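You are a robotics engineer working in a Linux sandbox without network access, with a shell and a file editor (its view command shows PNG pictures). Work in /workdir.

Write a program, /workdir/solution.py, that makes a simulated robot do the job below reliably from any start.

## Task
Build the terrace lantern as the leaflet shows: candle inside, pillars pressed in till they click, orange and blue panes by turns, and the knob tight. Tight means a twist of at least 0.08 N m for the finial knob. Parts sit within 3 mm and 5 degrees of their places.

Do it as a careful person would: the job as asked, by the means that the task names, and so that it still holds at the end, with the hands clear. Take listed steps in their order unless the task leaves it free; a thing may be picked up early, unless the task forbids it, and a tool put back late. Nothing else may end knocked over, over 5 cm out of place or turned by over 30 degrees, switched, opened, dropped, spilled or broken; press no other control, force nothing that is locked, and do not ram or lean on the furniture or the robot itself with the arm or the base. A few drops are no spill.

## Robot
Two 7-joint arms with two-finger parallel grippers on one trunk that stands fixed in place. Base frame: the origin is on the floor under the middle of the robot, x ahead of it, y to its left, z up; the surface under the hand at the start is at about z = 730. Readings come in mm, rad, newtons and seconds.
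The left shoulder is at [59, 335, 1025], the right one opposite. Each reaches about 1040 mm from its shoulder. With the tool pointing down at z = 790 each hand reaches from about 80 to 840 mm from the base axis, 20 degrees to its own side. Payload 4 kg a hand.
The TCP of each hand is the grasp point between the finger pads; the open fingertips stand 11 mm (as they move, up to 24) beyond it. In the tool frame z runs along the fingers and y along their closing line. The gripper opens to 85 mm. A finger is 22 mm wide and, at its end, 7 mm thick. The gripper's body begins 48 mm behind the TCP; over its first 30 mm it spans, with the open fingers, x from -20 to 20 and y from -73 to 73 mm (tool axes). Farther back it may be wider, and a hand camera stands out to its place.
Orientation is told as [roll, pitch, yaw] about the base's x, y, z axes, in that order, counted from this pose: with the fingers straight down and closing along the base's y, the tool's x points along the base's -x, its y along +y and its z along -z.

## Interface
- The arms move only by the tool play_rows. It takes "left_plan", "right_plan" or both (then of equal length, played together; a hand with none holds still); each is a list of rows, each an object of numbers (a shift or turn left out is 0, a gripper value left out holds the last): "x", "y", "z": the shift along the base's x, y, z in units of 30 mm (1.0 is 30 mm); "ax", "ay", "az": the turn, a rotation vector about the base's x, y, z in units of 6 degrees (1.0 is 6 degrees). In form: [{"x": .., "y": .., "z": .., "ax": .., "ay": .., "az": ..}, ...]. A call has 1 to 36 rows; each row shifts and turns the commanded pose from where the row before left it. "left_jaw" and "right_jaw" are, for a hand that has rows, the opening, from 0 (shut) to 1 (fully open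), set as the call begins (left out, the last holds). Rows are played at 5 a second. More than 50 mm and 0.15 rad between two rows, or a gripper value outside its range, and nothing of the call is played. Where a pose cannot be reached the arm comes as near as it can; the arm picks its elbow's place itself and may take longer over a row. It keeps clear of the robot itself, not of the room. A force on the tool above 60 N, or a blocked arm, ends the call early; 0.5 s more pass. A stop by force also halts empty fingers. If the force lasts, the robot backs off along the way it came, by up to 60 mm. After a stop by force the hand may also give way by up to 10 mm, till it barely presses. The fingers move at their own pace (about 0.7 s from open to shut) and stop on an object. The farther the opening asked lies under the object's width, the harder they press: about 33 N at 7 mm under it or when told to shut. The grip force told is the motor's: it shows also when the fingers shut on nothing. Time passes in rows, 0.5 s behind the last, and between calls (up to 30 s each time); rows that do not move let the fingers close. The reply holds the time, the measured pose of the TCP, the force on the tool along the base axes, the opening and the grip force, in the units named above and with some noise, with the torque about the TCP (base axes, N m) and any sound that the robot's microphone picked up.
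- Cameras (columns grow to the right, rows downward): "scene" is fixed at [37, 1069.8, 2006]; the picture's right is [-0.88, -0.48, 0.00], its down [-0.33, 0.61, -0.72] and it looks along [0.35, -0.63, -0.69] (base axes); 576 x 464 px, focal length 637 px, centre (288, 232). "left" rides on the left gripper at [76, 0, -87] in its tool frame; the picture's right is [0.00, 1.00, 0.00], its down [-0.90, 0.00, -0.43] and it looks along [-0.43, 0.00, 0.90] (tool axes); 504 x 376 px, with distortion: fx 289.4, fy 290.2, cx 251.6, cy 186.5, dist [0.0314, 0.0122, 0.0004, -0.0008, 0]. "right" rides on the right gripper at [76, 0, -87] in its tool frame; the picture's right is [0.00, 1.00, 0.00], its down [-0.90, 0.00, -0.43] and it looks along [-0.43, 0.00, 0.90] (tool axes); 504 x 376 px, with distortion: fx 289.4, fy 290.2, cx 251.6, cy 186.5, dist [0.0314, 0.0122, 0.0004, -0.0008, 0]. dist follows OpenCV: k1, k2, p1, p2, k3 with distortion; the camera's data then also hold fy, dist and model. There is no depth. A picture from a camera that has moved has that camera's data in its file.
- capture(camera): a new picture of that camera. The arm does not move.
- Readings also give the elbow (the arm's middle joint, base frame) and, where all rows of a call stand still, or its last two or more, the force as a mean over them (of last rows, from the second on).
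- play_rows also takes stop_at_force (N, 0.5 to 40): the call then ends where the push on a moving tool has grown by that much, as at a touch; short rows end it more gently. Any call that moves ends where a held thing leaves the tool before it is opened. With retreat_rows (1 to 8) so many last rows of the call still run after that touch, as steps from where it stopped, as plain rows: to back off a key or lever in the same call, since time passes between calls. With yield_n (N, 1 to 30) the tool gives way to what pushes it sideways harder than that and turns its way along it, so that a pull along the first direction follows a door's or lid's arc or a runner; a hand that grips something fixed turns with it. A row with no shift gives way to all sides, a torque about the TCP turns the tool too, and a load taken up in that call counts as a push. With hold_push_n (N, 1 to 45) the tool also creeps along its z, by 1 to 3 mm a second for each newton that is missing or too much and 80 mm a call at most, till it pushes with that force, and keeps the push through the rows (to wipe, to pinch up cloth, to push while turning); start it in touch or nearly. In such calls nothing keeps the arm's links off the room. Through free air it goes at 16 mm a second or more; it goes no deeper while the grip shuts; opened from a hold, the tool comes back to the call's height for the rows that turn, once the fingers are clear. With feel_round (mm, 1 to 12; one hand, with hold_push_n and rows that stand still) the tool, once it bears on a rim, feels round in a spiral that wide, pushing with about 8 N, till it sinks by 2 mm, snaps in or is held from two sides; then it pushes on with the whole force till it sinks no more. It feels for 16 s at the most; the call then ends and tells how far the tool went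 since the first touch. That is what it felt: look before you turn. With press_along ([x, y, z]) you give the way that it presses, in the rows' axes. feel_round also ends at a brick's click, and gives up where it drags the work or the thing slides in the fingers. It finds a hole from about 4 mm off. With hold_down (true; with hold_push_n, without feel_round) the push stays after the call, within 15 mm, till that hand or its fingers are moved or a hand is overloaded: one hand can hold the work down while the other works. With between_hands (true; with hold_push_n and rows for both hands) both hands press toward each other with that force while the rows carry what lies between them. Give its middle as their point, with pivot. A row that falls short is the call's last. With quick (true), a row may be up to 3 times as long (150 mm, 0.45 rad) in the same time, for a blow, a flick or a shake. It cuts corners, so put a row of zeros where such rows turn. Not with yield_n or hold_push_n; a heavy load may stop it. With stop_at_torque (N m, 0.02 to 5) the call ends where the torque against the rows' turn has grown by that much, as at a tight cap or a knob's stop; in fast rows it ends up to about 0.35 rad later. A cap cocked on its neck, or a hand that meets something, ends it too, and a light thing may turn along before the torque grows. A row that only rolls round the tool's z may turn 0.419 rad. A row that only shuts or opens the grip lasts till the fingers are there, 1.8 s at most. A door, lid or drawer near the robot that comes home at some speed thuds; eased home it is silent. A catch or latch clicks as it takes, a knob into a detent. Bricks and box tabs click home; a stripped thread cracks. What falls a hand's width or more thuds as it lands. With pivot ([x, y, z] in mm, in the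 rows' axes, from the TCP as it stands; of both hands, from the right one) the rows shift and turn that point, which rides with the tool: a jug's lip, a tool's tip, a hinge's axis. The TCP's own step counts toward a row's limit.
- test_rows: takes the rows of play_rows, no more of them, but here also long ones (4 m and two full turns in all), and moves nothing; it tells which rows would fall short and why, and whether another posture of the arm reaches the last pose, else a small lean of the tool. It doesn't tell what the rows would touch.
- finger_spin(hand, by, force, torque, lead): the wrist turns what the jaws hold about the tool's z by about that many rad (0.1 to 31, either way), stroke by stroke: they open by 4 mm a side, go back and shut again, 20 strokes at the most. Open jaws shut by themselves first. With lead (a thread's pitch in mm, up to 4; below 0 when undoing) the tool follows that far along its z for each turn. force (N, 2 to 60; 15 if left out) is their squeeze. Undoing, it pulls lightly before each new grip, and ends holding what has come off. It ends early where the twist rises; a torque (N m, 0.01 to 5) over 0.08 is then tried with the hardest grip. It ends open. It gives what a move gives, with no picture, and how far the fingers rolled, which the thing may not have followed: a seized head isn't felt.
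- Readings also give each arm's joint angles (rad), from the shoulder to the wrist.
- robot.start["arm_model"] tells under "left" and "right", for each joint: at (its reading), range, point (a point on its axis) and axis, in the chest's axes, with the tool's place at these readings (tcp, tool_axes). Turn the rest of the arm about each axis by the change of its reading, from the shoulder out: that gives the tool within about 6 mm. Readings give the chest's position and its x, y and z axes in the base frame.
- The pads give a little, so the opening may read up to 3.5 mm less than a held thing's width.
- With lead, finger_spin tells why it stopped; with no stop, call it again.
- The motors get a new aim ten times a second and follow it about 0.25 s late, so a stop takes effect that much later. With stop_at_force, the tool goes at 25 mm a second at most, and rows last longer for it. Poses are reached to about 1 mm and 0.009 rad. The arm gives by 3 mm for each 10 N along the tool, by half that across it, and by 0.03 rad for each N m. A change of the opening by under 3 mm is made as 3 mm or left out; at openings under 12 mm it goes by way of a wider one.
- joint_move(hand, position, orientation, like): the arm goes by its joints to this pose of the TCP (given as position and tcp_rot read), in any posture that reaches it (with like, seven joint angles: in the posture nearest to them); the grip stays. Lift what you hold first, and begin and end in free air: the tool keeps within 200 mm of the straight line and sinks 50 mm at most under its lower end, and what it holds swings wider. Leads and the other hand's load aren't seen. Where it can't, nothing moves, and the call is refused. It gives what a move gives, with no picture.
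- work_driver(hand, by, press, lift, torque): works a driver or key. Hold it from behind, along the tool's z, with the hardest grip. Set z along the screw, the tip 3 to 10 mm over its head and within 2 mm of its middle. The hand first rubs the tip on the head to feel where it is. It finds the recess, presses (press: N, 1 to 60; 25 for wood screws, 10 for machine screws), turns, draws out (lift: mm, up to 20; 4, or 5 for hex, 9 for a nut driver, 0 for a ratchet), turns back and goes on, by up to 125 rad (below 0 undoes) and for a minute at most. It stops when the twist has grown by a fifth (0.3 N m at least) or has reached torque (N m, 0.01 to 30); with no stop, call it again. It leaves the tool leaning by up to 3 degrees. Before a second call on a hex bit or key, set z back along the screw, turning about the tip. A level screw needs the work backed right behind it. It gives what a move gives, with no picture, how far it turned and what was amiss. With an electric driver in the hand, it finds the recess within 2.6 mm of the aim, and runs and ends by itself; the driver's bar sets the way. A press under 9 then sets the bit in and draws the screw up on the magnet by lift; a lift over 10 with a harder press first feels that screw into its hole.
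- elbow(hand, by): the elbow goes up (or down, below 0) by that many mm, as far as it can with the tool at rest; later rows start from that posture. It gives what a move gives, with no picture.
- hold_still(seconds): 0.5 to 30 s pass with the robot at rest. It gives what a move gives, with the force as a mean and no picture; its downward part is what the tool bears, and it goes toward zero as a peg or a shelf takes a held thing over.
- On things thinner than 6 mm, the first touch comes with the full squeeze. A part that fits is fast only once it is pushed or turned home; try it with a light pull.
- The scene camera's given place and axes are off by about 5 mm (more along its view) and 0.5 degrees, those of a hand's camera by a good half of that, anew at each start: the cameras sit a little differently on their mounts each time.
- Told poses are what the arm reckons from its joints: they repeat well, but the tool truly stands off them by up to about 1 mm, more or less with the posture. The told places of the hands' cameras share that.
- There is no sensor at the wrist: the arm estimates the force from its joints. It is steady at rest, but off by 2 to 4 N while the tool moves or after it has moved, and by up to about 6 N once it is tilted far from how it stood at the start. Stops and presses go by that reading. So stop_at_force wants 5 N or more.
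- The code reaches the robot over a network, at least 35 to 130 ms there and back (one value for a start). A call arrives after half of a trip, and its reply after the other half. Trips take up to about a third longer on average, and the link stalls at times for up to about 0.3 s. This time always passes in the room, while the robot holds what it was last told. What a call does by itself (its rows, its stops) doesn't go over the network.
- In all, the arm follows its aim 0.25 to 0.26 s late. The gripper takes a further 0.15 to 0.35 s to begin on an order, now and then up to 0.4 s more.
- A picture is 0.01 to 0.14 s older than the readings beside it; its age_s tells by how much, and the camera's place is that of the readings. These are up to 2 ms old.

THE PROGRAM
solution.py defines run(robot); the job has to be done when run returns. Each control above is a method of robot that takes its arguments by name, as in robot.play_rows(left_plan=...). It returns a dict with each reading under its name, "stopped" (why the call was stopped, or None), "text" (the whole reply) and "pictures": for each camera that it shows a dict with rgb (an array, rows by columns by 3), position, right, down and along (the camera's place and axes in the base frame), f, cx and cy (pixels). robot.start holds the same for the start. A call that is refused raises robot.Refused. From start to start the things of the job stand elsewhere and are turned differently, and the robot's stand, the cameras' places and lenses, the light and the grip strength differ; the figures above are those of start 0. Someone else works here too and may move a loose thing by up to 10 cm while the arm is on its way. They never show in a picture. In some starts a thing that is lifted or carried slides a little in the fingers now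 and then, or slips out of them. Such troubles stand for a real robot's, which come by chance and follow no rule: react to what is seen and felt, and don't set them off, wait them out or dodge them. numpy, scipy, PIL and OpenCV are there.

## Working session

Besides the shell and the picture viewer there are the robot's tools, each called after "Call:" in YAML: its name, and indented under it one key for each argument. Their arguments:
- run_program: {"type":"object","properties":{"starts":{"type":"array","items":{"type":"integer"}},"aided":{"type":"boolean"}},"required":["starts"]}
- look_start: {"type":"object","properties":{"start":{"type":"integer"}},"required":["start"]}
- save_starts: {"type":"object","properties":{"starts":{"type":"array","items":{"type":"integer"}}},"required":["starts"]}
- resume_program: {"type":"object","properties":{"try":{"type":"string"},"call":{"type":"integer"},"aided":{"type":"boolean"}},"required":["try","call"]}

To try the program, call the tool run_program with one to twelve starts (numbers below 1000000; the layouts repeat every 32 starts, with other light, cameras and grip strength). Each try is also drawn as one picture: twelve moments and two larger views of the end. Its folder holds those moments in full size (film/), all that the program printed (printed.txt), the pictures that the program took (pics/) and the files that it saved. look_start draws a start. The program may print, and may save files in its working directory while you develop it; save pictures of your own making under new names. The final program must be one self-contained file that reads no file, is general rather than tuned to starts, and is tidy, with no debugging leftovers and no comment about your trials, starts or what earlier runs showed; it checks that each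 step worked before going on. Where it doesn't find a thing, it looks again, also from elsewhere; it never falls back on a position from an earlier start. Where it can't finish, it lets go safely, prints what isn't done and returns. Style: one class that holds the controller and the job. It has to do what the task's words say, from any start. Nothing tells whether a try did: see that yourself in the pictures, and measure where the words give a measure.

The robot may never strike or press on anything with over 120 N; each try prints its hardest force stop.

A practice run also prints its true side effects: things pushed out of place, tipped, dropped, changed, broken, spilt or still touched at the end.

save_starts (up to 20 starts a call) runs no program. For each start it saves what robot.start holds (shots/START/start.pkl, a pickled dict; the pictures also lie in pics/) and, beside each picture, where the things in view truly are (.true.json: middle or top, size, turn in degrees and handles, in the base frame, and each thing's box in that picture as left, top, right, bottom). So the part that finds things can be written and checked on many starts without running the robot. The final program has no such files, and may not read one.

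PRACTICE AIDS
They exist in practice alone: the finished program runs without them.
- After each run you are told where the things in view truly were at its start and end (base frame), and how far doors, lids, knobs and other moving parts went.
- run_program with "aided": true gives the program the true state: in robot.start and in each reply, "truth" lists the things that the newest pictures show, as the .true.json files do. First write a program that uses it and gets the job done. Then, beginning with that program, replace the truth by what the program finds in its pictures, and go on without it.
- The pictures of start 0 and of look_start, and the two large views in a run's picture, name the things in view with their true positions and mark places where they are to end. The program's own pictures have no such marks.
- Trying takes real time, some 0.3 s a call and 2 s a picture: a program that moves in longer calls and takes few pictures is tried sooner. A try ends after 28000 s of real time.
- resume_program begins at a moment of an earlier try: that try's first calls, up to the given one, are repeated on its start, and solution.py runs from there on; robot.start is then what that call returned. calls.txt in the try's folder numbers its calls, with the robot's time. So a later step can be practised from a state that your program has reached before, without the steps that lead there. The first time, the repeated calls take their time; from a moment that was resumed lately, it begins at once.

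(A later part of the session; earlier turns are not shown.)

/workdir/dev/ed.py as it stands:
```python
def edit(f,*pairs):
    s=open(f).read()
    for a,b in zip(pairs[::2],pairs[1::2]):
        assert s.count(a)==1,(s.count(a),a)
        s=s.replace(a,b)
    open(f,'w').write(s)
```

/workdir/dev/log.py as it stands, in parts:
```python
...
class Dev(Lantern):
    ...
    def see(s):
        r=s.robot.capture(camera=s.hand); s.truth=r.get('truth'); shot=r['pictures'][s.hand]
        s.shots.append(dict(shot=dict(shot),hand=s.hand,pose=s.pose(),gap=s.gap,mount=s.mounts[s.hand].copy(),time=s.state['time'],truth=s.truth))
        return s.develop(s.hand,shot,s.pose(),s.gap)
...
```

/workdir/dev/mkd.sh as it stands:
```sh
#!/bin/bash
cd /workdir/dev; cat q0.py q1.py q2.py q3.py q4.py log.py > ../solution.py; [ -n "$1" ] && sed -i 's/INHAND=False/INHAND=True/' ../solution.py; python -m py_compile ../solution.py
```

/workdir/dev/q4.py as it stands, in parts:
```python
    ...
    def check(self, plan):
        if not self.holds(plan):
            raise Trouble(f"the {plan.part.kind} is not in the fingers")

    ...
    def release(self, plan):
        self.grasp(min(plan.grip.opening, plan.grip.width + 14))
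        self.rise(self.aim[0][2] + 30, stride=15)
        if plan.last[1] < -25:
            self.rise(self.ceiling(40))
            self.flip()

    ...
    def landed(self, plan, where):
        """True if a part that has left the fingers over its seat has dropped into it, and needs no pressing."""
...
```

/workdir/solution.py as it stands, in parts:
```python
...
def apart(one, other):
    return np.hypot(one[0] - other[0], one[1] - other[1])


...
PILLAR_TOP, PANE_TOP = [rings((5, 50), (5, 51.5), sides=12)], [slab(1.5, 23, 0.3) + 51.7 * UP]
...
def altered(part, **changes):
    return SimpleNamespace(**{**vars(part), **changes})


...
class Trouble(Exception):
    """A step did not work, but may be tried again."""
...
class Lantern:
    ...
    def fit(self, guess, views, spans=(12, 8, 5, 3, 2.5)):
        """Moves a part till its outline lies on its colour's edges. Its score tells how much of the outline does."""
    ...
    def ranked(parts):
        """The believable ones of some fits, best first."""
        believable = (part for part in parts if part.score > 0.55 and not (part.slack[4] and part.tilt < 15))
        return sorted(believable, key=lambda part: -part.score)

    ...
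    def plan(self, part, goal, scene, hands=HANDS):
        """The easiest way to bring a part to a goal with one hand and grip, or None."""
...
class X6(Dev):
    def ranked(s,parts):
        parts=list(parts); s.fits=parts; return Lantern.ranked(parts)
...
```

```bash
cd /workdir/dev && cat q4.py
```

```text
    # ------------------------------------------------------------------ finding

    def overlook(self, point, distance=420):
        self.face(at(point, BOARD), CAMERA + distance * GAZE)
        return self.see()

    def find_base(self):
        for point in ((640, 60), (640, 260), (640, -140), (760, 60)):
            view = self.overlook(point)
            for base in self.search("base", [view]):
                if np.median(self.spot_sockets(view, base, 3)[1]) > 0.25:
                    return altered(base, yaw=wrap(base.yaw, 60))
        raise Defeat("the base is not to be seen")

    def measure(self, base):
        """Looks at the base from two heights with the hand rolled both ways, to true the camera up."""
        views = []
        for distance, rolls in ((230, (100, -200)), (135, (200, -100))):
            if views:
                self.move((at(base.place, RIM) - distance * self.aim[1][:, 2], self.aim[1]))
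            else:
                self.face(at(base.place, RIM), distance * UP)
                self.postures[self.hand] = self.state[self.hand + "_joint angles"]
            views.append(self.see())
            for degrees in rolls:
                self.roll(degrees)
                views.append(self.see())
        self.bases[self.hand] = self.calibrate(base, views)

    def lookouts(self, hand):
        """Points of the board at which a hand may look: its own half first."""
        return [self.bases[hand].place + [x, SIDES[hand] * y, 0] for x, y in ((-115, 190), (-115, -20), (20, 110), (-150, 90), (20, 280))]

    def glances(self, kind, near=None):
        """Views of the board from one place after another, till none is left."""
        points = [(self.hand, near - 60 * X), (self.hand, near + 60 * X)] if near is not None else []
        hands = sorted(HANDS, key=lambda hand: hand != self.hand)
        points += [(hand, point) for share in (slice(0, 2), slice(2, 5)) for hand in hands for point in self.lookouts(hand)[share]]
        for hand, point in points:
            with suppress(Stuck):
                self.use(hand)
                yield self.overlook(point)
        raise Defeat(f"the {kind} is not to be seen")

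    def survey(self):
        """Finds the base, trues both cameras up on it, and finds all the parts."""
        base, views = self.find_base(), []
        for hand in HANDS:
            self.use(hand)
            self.measure(base)
            views += [self.overlook(point) for point in self.lookouts(hand)[:1 + (hand == "right")]]
        self.fixed.append(self.bases["left"])
        for kind, rack in RACKS.items():
            glances = self.glances(kind)
            while not (racks := self.search(kind, views)[:3]):
                views.append(next(glances))
            contents = [self.unpack(found, views) for found in racks]
            best = np.argmax([min(part.score for part in parts) for parts in contents])
            self.fixed.append(altered(racks[best], pieces=rack.wood))
            self.loose += contents[best]
        for kind in ("roof", "cup", "candle", "cowl", "knob"):
            found = self.spot(kind, views)
            self.loose.append(found[0] if found and found[0].score > 0.72 and not fallen(found[0]) else self.seek(kind))

    def spot(self, kind, views):
        return self.search(kind, [self.without(view, kind) for view in views])

    def seek(self, kind, near=None):
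        """Looks for a kind of part all over the board, and makes sure of a find from close by."""
        for view in self.glances(kind, near):
            guesses = self.spot(kind, [view])
            while guesses:
                first = guesses[0]
                with suppress(Stuck):
                    views = [self.without(seen, kind) for seen in (view, self.overlook(first.place - 60 * X, 270))]
                    part = self.settle([guess for guess in guesses if apart(guess.place, first.place) < 25], views)
                    if part.score > 0.72:
                        return part
                guesses = [guess for guess in guesses[:6] if apart(guess.place, first.place) >= 25]

    def settle(self, guesses, views):
        """The best fit for a part that may have come to rest anyhow; it is taken to lie on the board if that fits as well."""
        plain = max((self.fit(guess, views) for guess in guesses), key=lambda part: part.score)
        ends = [plain] + [reverse(plain)] * int(plain.tilt > 60)
        fits = [self.fit(end, views) for end in ends]
        for end in ends:
            free = self.fit(altered(end, slack=np.maximum(end.slack, [0, 0, 20, 0, 15 * bool(end.tilt)])), views, (20, 12, 8, 5, 3, 2.5))
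            fits.append(altered(free, slack=end.slack, score=free.score - (0.06 if end.tilt else 0.25)))
        part = max(fits, key=lambda fit: fit.score)
        if part.kind == "candle" and fallen(part):
            wicks = [placed(part, np.array([(0, y, z * end) for y in (-1, 0, 1) for z in (27, 28, 29)])) for end in (1, -1)]
            top, foot = (np.ptp(self.sample(views[-1].maps["light"], self.project(self.projection(views[-1]), wick))) for wick in wicks)
            return part if top > foot else reverse(part)
        return part

    # ------------------------------------------------------------------ handling

    def holds(self, plan):
        return abs(self.gap - plan.grip.width) < plan.grip.play

    def inspect(self, plan):
        """Looks at the plan's part from just above its grip. Returns it as it is seen there, or None."""
        part, yaw = plan.part, plan.part.yaw + plan.side
        place, axes = self.hold(plan, part, yaw, plan.lean)
        back = axes @ (CAMERA - plan.held) @ heading(yaw) if plan.grip.shown else 0.9 * (plan.lean - 25)
        self.use(plan.hand)
        self.travel(place + 50 * UP - max(back, 0) * heading(yaw), axes, opening=plan.grip.opening)
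        guesses = [altered(part, pieces=plan.grip.shown or part.pieces)]
        if part.slack[4]:
            guesses += [model(part.kind, at(part.place, height), 180, tilt) for height, tilt in KIT[part.kind][3]]
        views = [self.see()]
        seen = self.ranked(self.fit(guess, views, (8, 5, 3, 2.5)) for guess in guesses)
        return altered(seen[0], pieces=part.pieces, failed=part.failed) if seen else None

    def sight(self, plan, near=None):
        """Brings the knowledge of the plan's part up to date. True if it lies as the plan has it."""
        part, seen = plan.part, self.inspect(plan)
        self.loose = others(self.loose, part)
        self.loose.append(seen or self.seek(part.kind, part.place if near is None else near))
        if not seen:
            return False
        plan.part, plan.lean = seen, plan.lean + (part.tilt - seen.tilt) * heading(plan.side)[0]
        return apart(seen.place, part.place) < 8 and abs(wrap(seen.yaw - part.yaw)) < 15 and abs(seen.tilt - part.tilt) < 12

    def centre(self, place, axes, offset):
        """Trims the hand's place till the point at `offset` from it stands over where it would at that pose."""
        for _ in range(3):
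            now, facing = self.pose()
            error = at(place + offset - now - facing @ axes.T @ offset, 0)
            if np.linalg.norm(error) < 0.35:
                return
            self.play([np.r_[0.7 * error, 0, 0, 0], STILL])

    def take(self, plan):
        """Comes down over a part and shuts the fingers on it."""
        part, grip = plan.part, plan.grip
        (place, axes), point = self.hold(plan, part, part.yaw + plan.side, plan.lean), placed(part, grip.height * UP)
        self.move((place + (corners(part)[:, 2].max() - point[2] + 22) * UP, axes), stride=25)
        self.centre(place, axes, np.zeros(3))
        self.lower(place[2] + grip.feel, force=8, stride=5)
        if grip.feel:
            self.lower(place[2] - grip.feel, stride=2)
        if self.pose()[0][2] > place[2] + 4:
            raise Trouble(f"something is in the way to the {part.kind}")
        self.grasp(max(grip.width - 12, 0))
        now, facing = self.pose()
        plan.held = (point - now) @ facing * [1, 0, 1]
        self.check(plan)

    def check(self, plan):
        if not self.holds(plan):
            raise Trouble(f"the {plan.part.kind} is not in the fingers")

    def lift(self, plan):
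        self.rise(self.aim[0][2] + 25, stride=6)
        self.rise(self.ceiling(plan.hang), stride=22)
        self.check(plan)

    def aim_at(self, plan):
        """Carries the part towards its goal, and returns the goal as this hand finds it."""
        goal, (yaw, lean) = plan.goal, plan.last
        rolled = lean < -25
        yaw, lean = (yaw + 180, -lean) if rolled else (yaw, lean)
        place = goal.place + self.bases[self.hand].place - self.bases["left"].place
        over = at(place - 35 * heading(yaw), max(self.ceiling(plan.hang), place[2]))
        if goal.rim and goal.kind in ("cowl", "knob"):
            self.travel(over - 0.9 * max(lean - 25, 0) * heading(yaw), tool(yaw, lean), plan.hang, stride=30)
            place = at(self.confirm(self.fixed[-1]), place[2])
        if rolled:
            self.travel(over, tool(yaw, lean), plan.hang, stride=30)
            self.flip()
        return altered(goal, place=place)

    def confirm(self, part):
        """Looks at a fitted part, and returns where it stands."""
        seen = self.fit(part, [self.see()])
        if seen.score < 0.35:
            self.lose(part)
        return seen.place

    def lose(self, part):
        """Counts a part that has left the lantern as loose again, with all that came after it."""
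        while any(part is other for other in self.fixed):
            self.loose.append(altered(self.fixed.pop(), rim=0.0))
        raise Trouble(f"the {part.kind} has left the lantern")

    def hand_over(self, plan):
        """Holds the part out upright, has the other hand take it, and draws back."""
        onward = plan.onward
        self.move(self.hold(plan, self.aim_at(plan), *plan.last))
        self.check(plan)
        self.hand = onward.hand
        try:
            onward.part = self.inspect(onward) or onward.part
            self.take(onward)
        except Trouble:
            self.grasp(onward.grip.opening)
            self.rise(self.aim[0][2] + 50, stride=15)
            self.park()
            raise
        finally:
            self.hand = plan.hand
        self.grasp(plan.grip.width + 16)
        self.go(self.aim[0] - 40 * self.aim[1][:, 2], stride=20)
        self.go(self.aim[0] + 130 * SIDES[self.hand] * Y)
        self.unflip()
        self.use(onward.hand)

    def approach(self, plan, goal):
        """Brings the held part over its goal, and returns the pose in which the hand will set it down."""
        place, axes = self.hold(plan, goal, *plan.last)
        over = place + (goal.rim + 26) * UP
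        if goal.rim and "pane" in goal.kind:
            aside = over - 7 * heading(goal.yaw) * np.sign(heading(goal.yaw)[0])
            self.travel(aside + 76 * UP, axes, plan.hang, stride=30)
            self.move((aside, axes), (over, axes), stride=20)
        else:
            self.travel(over, axes, plan.hang, stride=30)
        self.check(plan)
        return place, axes

    def put(self, plan):
        """Sets the held part down at its goal, and lets go of it once it is in its seat."""
        goal = self.aim_at(plan)
        place, axes = self.approach(plan, goal)
        if goal.rim and (goal.kind == "knob" or plan.grip.drop):
            slide = self.slide(plan, (2, 2, 1, 0, 2) if plan.grip.drop else (6, 6, 12, 0, 0))
            if plan.grip.drop or np.linalg.norm(slide) > 2.7:
                plan.held, place = plan.held + slide @ axes, place - slide
                self.move((self.aim[0] - slide, axes))
        self.clicked = False
        if not self.lower(place[2] + goal.rim + 7, force=8, stride=5):
            self.centre(place, axes, goal.place - np.vstack(goal.pieces)[:, 2].max() * (not goal.tilt) * UP - place)
        bottom = place[2] + (plan.grip.drop if goal.rim else 0)
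        self.lower(bottom - 6, stride=3)
        seated = not goal.rim or self.seat(plan, bottom)
        if goal.kind == "pillar":
            self.press(bottom)
        elif not seated:
            raise Trouble(f"the {goal.kind} does not go into its seat")
        self.check(plan)
        self.release(plan)

    def seat(self, plan, bottom):
        """True if a part that has been lowered till it bears is in its seat, or can be felt into it."""
        height, margin = self.pose()[0][2], (plan.goal.rim - plan.grip.drop) / 2
        if height > bottom + margin and not plan.grip.drop:
            bottom += np.clip(-self.slide(plan)[2], 0, 40)
        elif height < bottom - 4 and not plan.grip.drop:
            return False
        if height < bottom + margin:
            return True
        return self.probe(plan, bottom) if "pane" in plan.goal.kind else self.feel(plan, bottom)

    def slide(self, plan, slack=(0.6, 0.6, 12, 0, 0)):
        """Sees how far the held part's foot has moved by a slide or swing in the fingers."""
        (place, axes), foot = self.pose(), np.vstack(plan.goal.pieces)[:, 2].min() * UP
        part = altered(plan.goal, place=place + axes @ plan.held - plan.grip.height * UP,
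                       pieces=plan.grip.shown or plan.goal.pieces, slack=np.array(slack))
        return placed(self.fit(part, [self.see()], (22, 12, 6, 3, 2.5)[2 * bool(slack[4]):]), foot) - placed(part, foot)

    def feel(self, plan, bottom):
        """Slides a round part about on the rim of its seat till it sinks in. True if it is in."""
        start = self.pose()[0][2]
        self.play([STILL] * 2, hold_push_n=8, feel_round=4, press_along=[0, 0, -1])
        caught = "held from two sides" in self.state["text"]
        self.lower(bottom - 6, stride=3)
        height = self.pose()[0][2]
        return height > bottom - 4 and (caught or height < max(start - 0.6 * plan.goal.rim, bottom + plan.goal.rim / 2))

    def probe(self, plan, bottom):
        """Draws a pane lightly across its slot, at one place after another. True once it sinks in."""
        start, axes = self.pose()[0], frame(plan.goal.yaw, 0)
        sweep = np.outer([0] if plan.grip.drop else [0, 0.7, 1.4, 2.1, 0.7, 0, -0.7, -1.4, -2.1, -0.7, 0], axes[:, 0]) - 1.5 * UP
        offsets = [(0, 1.5), (1.5, 0.5), (0, 3), (1.5, -1.2), (1.5, 2.4), (0, 4.5), (0, 0.7), (1.5, -3), (0, 6)]
        for across, along in [(0, 0)] + [(side * across, side * along) for across, along in offsets for side in (1, -1)]:
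            spot = start + axes @ [across, along, 0]
            path = np.vstack([self.aim[0], at(self.aim[0], start[2] + 2.5), [spot + 2.5 * UP] * 2, spot + sweep])
            self.play([np.r_[step, 0, 0, 0] for step in np.diff(path, axis=0)], touching=True)
            self.lower(bottom - 6, stride=3)
            if self.pose()[0][2] < start[2] - 0.6 * (plan.goal.rim - plan.grip.drop):
                return True
        return False

    def press(self, height):
        """Presses a held pillar down till it clicks."""
        for force in (16, 24, 32):
            if not self.clicked:
                self.lower(height - 18, force, stride=2)
        if not self.clicked:
            raise Trouble("the pillar does not click")

    def release(self, plan):
        self.grasp(min(plan.grip.opening, plan.grip.width + 14))
        self.rise(self.aim[0][2] + 30, stride=15)
        if plan.last[1] < -25:
            self.rise(self.ceiling(40))
            self.flip()

    def recover(self, plan):
        """Draws back after a mishap, and sets the part down where it was taken from if it is still held."""
        if not self.holds(plan):
            self.grasp(plan.grip.opening)
        with suppress(Trouble):
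            self.rise(self.ceiling(plan.hang), stride=15)
            self.unflip()
            if self.holds(plan):
                place, axes = self.hold(plan, plan.part, plan.part.yaw + plan.side, plan.lean)
                self.travel(place + 45 * UP, axes, plan.hang, stride=30)
                self.lower(BOARD, stride=3)
                self.grasp(plan.grip.opening)
        if self.holds(plan):
            raise Defeat(f"the {plan.part.kind} can be neither fitted nor put back")

    def landed(self, plan, where):
        """True if a part that has left the fingers over its seat has dropped into it, and needs no pressing."""
        goal = plan.goal
        if not goal.rim or goal.kind == "pillar" or apart(where, goal.place) > 40:
            return False
        self.face(goal.place, CAMERA + 200 * GAZE)
        views, guesses = [self.see()], [goal] + [altered(goal, pieces=PANE_TOP)] * ("pane" in goal.kind)
        fits = self.ranked(self.fit(guess, views, (8, 5, 3, 2.5)) for guess in guesses)
        return any(apart(seen.place, goal.place) < 4 and abs(seen.yaw - goal.yaw) < 5 for seen in fits)

    def carry(self, plan):
        """Carries a plan out, unless its part turns out to lie otherwise."""
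        if not self.sight(plan):
            return
        leg = plan
        try:
            self.take(plan)
            self.lift(plan)
            if plan.onward:
                self.hand_over(plan)
                leg = plan.onward
            self.put(leg)
        except Trouble:
            plan.part.failed += ((plan.hand, plan.part.yaw + plan.side),)
            where, held = self.pose()[0], self.holds(leg)
            self.recover(leg)
            if held or not self.landed(leg, where):
                self.sight(plan, where)
                raise
        self.loose = others(self.loose, plan.part)
        (self.fixed if leg.goal.rim else self.loose).append(leg.goal)

    # ------------------------------------------------------------------ the job

    def twist(self, centre):
        """The torque on the hand about the upright line through a point, in N m."""
        arm = (self.pose()[0] - centre) / 1000
        return self.state[self.hand + "_ft_torque"][2] + np.cross(arm, self.state[self.hand + "_force"])[2]

    def tighten(self):
        """Screws the knob down, stroke by stroke, till it bears a twist."""
        cowl, knob = self.fixed[-2:]
        hand, lean, first, last = self.stroke(knob)
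        axes, held = tool(first, lean), [-2, 0, self.fingertip(24) - 9]
        self.use(hand)
        self.travel(knob.place - axes @ held + 40 * UP, axes, opening=60)
        centre = at(self.confirm(cowl), knob.place[2])
        place = centre - axes @ held
        self.move((place + 30 * UP, axes), opening=38)
        if self.lower(place[2], force=8):
            raise Trouble("the knob does not stand on its stud")
        strokes = []
        for _ in range(int(THREAD / (first - last)) + 28):
            strokes.append(self.wind(knob, centre, first - last))
            angles, twists = zip(*strokes)
            if sum(angles) > THREAD and np.mean(twists[-6:]) > 0.15 or len(angles) > 12 and max(angles[-5:]) < 30:
                return
            self.move((place, axes))
        raise Defeat("the knob does not get tight")

    def wind(self, knob, centre, degrees):
        """Turns the knob by one stroke and comes back. Returns how far the hand got, and the twist that the knob bore."""
        self.grasp(12)
        if self.gap < 20:
            self.lose(knob)
        start = bearing(self.aim[1][:, 1])
        self.go(self.aim[0] - 2 * UP, touching=True)
        self.swing(centre, -degrees, 8, touching=True, stop_at_torque=TWIST)
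        stopped = bool(self.state["stopped"])
        self.play([STILL], touching=True)
        twist = self.twist(centre)
        self.grasp(38)
        twist -= self.twist(centre)
        angle = wrap(start - bearing(self.aim[1][:, 1]))
        if angle > 20:
            self.swing(centre, angle, 20, quick=True)
        return angle, TWIST if stopped else twist

    def goals(self):
        """The parts as they are to stand, in the leaflet's order, and the farther ones of a kind first."""
        base = self.bases["left"]
        goals = [seated(kind, base.place) for kind in ("cup", "candle")]
        goals += [seated("pillar", socket) for socket in sorted(self.sockets(base), key=lambda socket: -socket[0])]
        for kind, angles in (("orange pane", (0, 120, 240)), ("blue pane", (60, 300, 180))):
            goals += [seated(kind, base.place + APOTHEM * heading(base.yaw + angle), base.yaw + angle) for angle in angles]
        return goals + [seated(kind, base.place, base.yaw) for kind in ("roof", "cowl", "knob")]

    def missing(self, goals):
        return [goal for goal in goals if not any(goal is part for part in self.fixed)]

    def review(self, kind):
        """Looks anew at a part that cannot be brought from where it seemed to lie."""
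        part = max((part for part in self.loose if part.kind == kind), key=fallen)
        self.loose = others(self.loose, part)
        self.loose.append(self.seek(kind, part.place))
        raise Trouble(f"there is no clear way to bring the {kind}")

    def build(self, goals):
        """Works through the goals, and chooses anew after each mishap."""
        mishaps = 0
        for _ in range(60):
            try:
                if not self.missing(goals):
                    return self.tighten()
                self.carry(self.next_move(self.missing(goals)) or self.review(self.missing(goals)[0].kind))
            except Trouble:
                mishaps += 1
                if mishaps == 10:
                    raise
        raise Defeat("the parts do not stay in their places")

    def leave(self):
        """Sets down what the hand may still hold, and takes it clear."""
        with suppress(Trouble, self.robot.Refused):
            if self.gap > 1.5 and self.state[self.hand + "_grip_force"] > 8:
                self.lower(BOARD, stride=3)
        with suppress(Trouble, self.robot.Refused):
            self.grasp(min(self.gap + 14, 85))
            self.rise(self.ceiling(40))
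            self.unflip()
            self.park()

    def run(self):
        goals = []
        try:
            for self.hand in reversed(HANDS):
                self.flip()
                if self.hand == "right":
                    self.park()
            self.survey()
            goals = self.goals()
            self.build(goals)
        except (Trouble, Defeat, self.robot.Refused) as reason:
            left = [goal.kind for goal in self.missing(goals)] + ["tightening the knob"] if goals else ["everything"]
            print(f"Not done: {', '.join(left)} ({reason}).")
        self.leave()


def run(robot):
    Lantern(robot).run()
```

```bash
cd /workdir/dev && cp q4.py old/q4_pre31.py && python3 - <<'E'
from ed import edit
edit('q4.py',
'''        self.check(plan)
        self.release(plan)

    def seat(''','''        self.check(plan)
        self.release(plan)
        if goal.rim and plan.grip.drop and not self.landed(plan, place):
            raise Trouble(f"the {goal.kind} has not dropped into its slot")

    def seat(''',
'''        views, guesses = [self.see()], [goal] + [altered(goal, pieces=PANE_TOP)] * ("pane" in goal.kind)
        fits = self.ranked(self.fit(guess, views, (8, 5, 3, 2.5)) for guess in guesses)
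        return any(apart(seen.place, goal.place) < 4 and abs(seen.yaw - goal.yaw) < 5 for seen in fits)
''','''        guesses, margin = ([goal, altered(goal, pieces=PANE_TOP)], 6) if "pane" in goal.kind else ([goal], 4)
        views = [self.see()]
        fits = self.ranked(self.fit(guess, views, (8, 5, 3, 2.5)) for guess in guesses)
        return any(apart(seen.place, goal.place) < margin and abs(seen.yaw - goal.yaw) < 5 for seen in fits)
''')
E
cat log.py; ./mkd.sh; python3 -c "import ast;ast.parse(open('../solution.py').read())"; wc -l ../solution.py
```

```text
import pickle, time
class Dev(Lantern):
    shots=[]; INHAND=False; DROP={}; FEEL=(); note=[]
    def say(s,*a): print('%.0f'%s.state['time'],*a,file=open('log.txt','a'),flush=True)
    def q(s): return 'q'+','.join('%.1f'%a for a in np.array(s.state[s.hand+'_joint angles'])[[2,4,5,6]])
    def unwind(s,a,h):
        s.say('  UNWIND',s.q()); super().unwind(a,h); s.say('  ->',s.q(),s.gap)
    def flip(s):
        q=s.q(); super().flip(); s.note.append('flip')
    def see(s):
        r=s.robot.capture(camera=s.hand); s.truth=r.get('truth'); shot=r['pictures'][s.hand]
        s.shots.append(dict(shot=dict(shot),hand=s.hand,pose=s.pose(),gap=s.gap,mount=s.mounts[s.hand].copy(),time=s.state['time'],truth=s.truth))
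        return s.develop(s.hand,shot,s.pose(),s.gap)
    def things(s): return s.truth.get('things',[]) if isinstance(s.truth,dict) else s.truth or []
    def play(s,steps,opening=None,touching=False,**k):
        try: return super().play(steps,opening,touching,**k)
        finally:
            t=s.state['text']
            ex=[x[:110] for x in t.split('\n') if ('heard' in x and 'snap' not in x) or 'out of reach' in x or ('stopped' in x and 'stop_at_force' not in k and 'stop_at_torque' not in k)]
            if 'stop_at_force' in k and s.state['stopped'] and 'force on the tool changed' not in t: ex.append(str(s.state['stopped'])[:110])
            if 'feel_round' in k: ex=[x[:400] for x in t.split('\n') if not x.startswith(('left_','right_','chest','time'))]
            if ex: s.say('    !',s.hand[0],s.pose()[0],ex)
    def measure(s,b):
        super().measure(b); b=s.bases[s.hand]; s.say('base',s.hand,b.place.round(1),'%.2f'%b.yaw,s.mounts[s.hand][:3].round(1))
    def survey(s):
        super().survey(); s.say('found',' '.join('%s(%.0f,%.0f,y%.0f,t%.0f,s%.2f)'%(p.kind[:4],*p.place[:2],p.yaw,p.tilt,p.score) for p in s.loose[12:]),''.join(p.kind[0] for p in s.loose[:12]),'%.2f'%min(p.score for p in s.loose[:12]))
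    def seek(s,kind,near=None):
        s.say('  SEEK',kind,near,'#%d'%len(s.shots)); r=super().seek(kind,near); s.say('  FOUND',r.place.round(0),'y%.0f t%.0f s%.2f'%(r.yaw,r.tilt,r.score)); return r
    def inspect(s,p):
        old=p.part; r=super().inspect(p)
        s.note.append('#%d d%s s%.2f'%(len(s.shots)-1,(r.place-old.place)[:2].round(1),r.score) if r else '#%d UNSEEN'%(len(s.shots)-1))
        return r
    def take(s,p):
        h=p.held.copy(); s.note.append(s.q())
        try: super().take(p)
        finally: s.note.append('held%s gap%.1f/%.0fN'%((p.held-h)[[0,2]].round(1),s.gap,s.state[s.hand+'_grip_force']))
    def lift(s,p):
        super().lift(p)
        n=s.DROP.get(p.part.kind)
        if n and not fallen(p.part):
            n=n.pop(0); b=s.bases['left'].place; s.note.append('INJECT')
            y=wrap(p.part.yaw+p.side)+n[3]; s.travel(at(b+[n[0],n[1],0],n[2]),turn(heading(y),n[4])@tool(y,p.lean),p.hang); s.grasp(p.grip.opening); s.play([STILL]*4); s.check(p)
    def aim_at(s,p):
        r=super().aim_at(p); s.mid=r; s.cur=p
        if p.goal.kind in('cowl','knob') and p.goal.rim: s.note.append('#%d under%s'%(len(s.shots)-1,(r.place-s.bases[s.hand].place)[:2].round(1)))
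        return r
    def off(s):
        p=s.cur; now,R=s.pose(); return (now+R@p.held-placed(s.mid,p.grip.height*UP)).round(1)
    def inhand(s):
        s.see(); w=s.mid.place+s.off(); T=[t for t in s.things() if np.linalg.norm(t['centre']-w)<30 and s.cur.goal.kind.split()[-1] in t['name'].split()[-1]]
        s.note.append('true%s'%[((t['centre']-w).round(1).tolist(),t['tilt']) for t in T])
    def centre(s,place,axes,offset):
        super().centre(place,axes,offset)
        if s.INHAND and np.any(offset): s.inhand()
    def seat(s,p,b):
        s.note.append('at%s'%s.off())
        if p.goal.kind in s.FEEL: s.feel(p,b)
        return super().seat(p,b)
    def slide(s,p,*a):
        r=super().slide(p,*a); s.note.append('#%d SLIDE%.1f'%(len(s.shots)-1,-r[2]) if not a else '#%d %s%s'%(len(s.shots)-1,'FOOT' if p.grip.drop else 'KNOB',(r@frame(p.last[0],0)).round(1))); return r
    def feel(s,p,b):
        s.note.append('RIM%s'%s.off()); r=super().feel(p,b); s.note.append('felt:%s'%r); return r
    def probe(s,p,b):
        s.note.append('RIM%s'%s.off()); t=s.state['time']; r=super().probe(p,b); s.note.append('probed:%s %.0fs'%(r,s.state['time']-t)); return r
    def lower(s,h,force=5.0,stride=4.0):
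        r=super().lower(h,force,stride)
        if force>10: s.note.append('F%d:%.0f%s'%(force,s.state[s.hand+'_force'][2],'c'*s.clicked))
        return r
    def press(s,h):
        s.note.append('c'*s.clicked); super().press(h)
    def release(s,p):
        s.note.append('end%s %s'%(s.off(),s.q())); super().release(p)
    def hand_over(s,p):
        o=p.onward; s.note.append('HANDOVER %s%.0f/%.0f>%.0f/%.0f'%(o.hand[0],wrap(o.part.yaw+o.side),o.lean,wrap(o.last[0]),o.last[1])); super().hand_over(p)
    def landed(s,p,w):
        r=super().landed(p,w); s.note.append('LANDED:%s'%r); return r
    def recover(s,p):
        s.note.append('RECOVER gap%.1f at%s'%(s.gap,s.pose()[0].round(0))); super().recover(p)
    def carry(s,p):
        tag='%s%s%s %s%.0f/%.0f>%.0f/%.0f'%('' if p.goal.rim else '~',p.part.kind[:4],'E'*bool(p.grip.drop),p.hand[0],wrap(p.part.yaw+p.side),p.lean,wrap(p.last[0]),p.last[1]); s.note=[]
        try: super().carry(p)
        except (Trouble,Defeat) as e: s.say('TROUBLE',tag,*s.note,e); raise
        s.say(tag,*s.note)
    def wind(s,k,c,d):
        s.tw=[]; r=super().wind(k,c,d); s.winds+='!' if r[0]<30 else '#' if r[1]>.18 else '.'; print('%.0f %.2f %.2f %d'%(r[0],s.tw[0],s.tw[0]-s.tw[1],r[1]>.18),file=open('winds.txt','a')); return r
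    def twist(s,c):
        r=super().twist(c); s.tw.append(r); return r
    def tighten(s):
        s.winds=''; h,l,a,b=s.stroke(s.fixed[-1]); n=len(s.shots)
        try: super().tighten()
        except (Trouble,Defeat) as e: s.say('TROUBLE',e); raise
        finally: s.say('TIGHTEN',h,l,round(a-b),'#%d'%n,s.winds)
    def run(s):
        t0=time.process_time()
        try: super().run()
        finally: s.say('END cpu %.0f'%(time.process_time()-t0)); pickle.dump(s.shots,open('shots.pkl','wb'))
def run(robot):
    Dev(robot).run()
1304 ../solution.py
```

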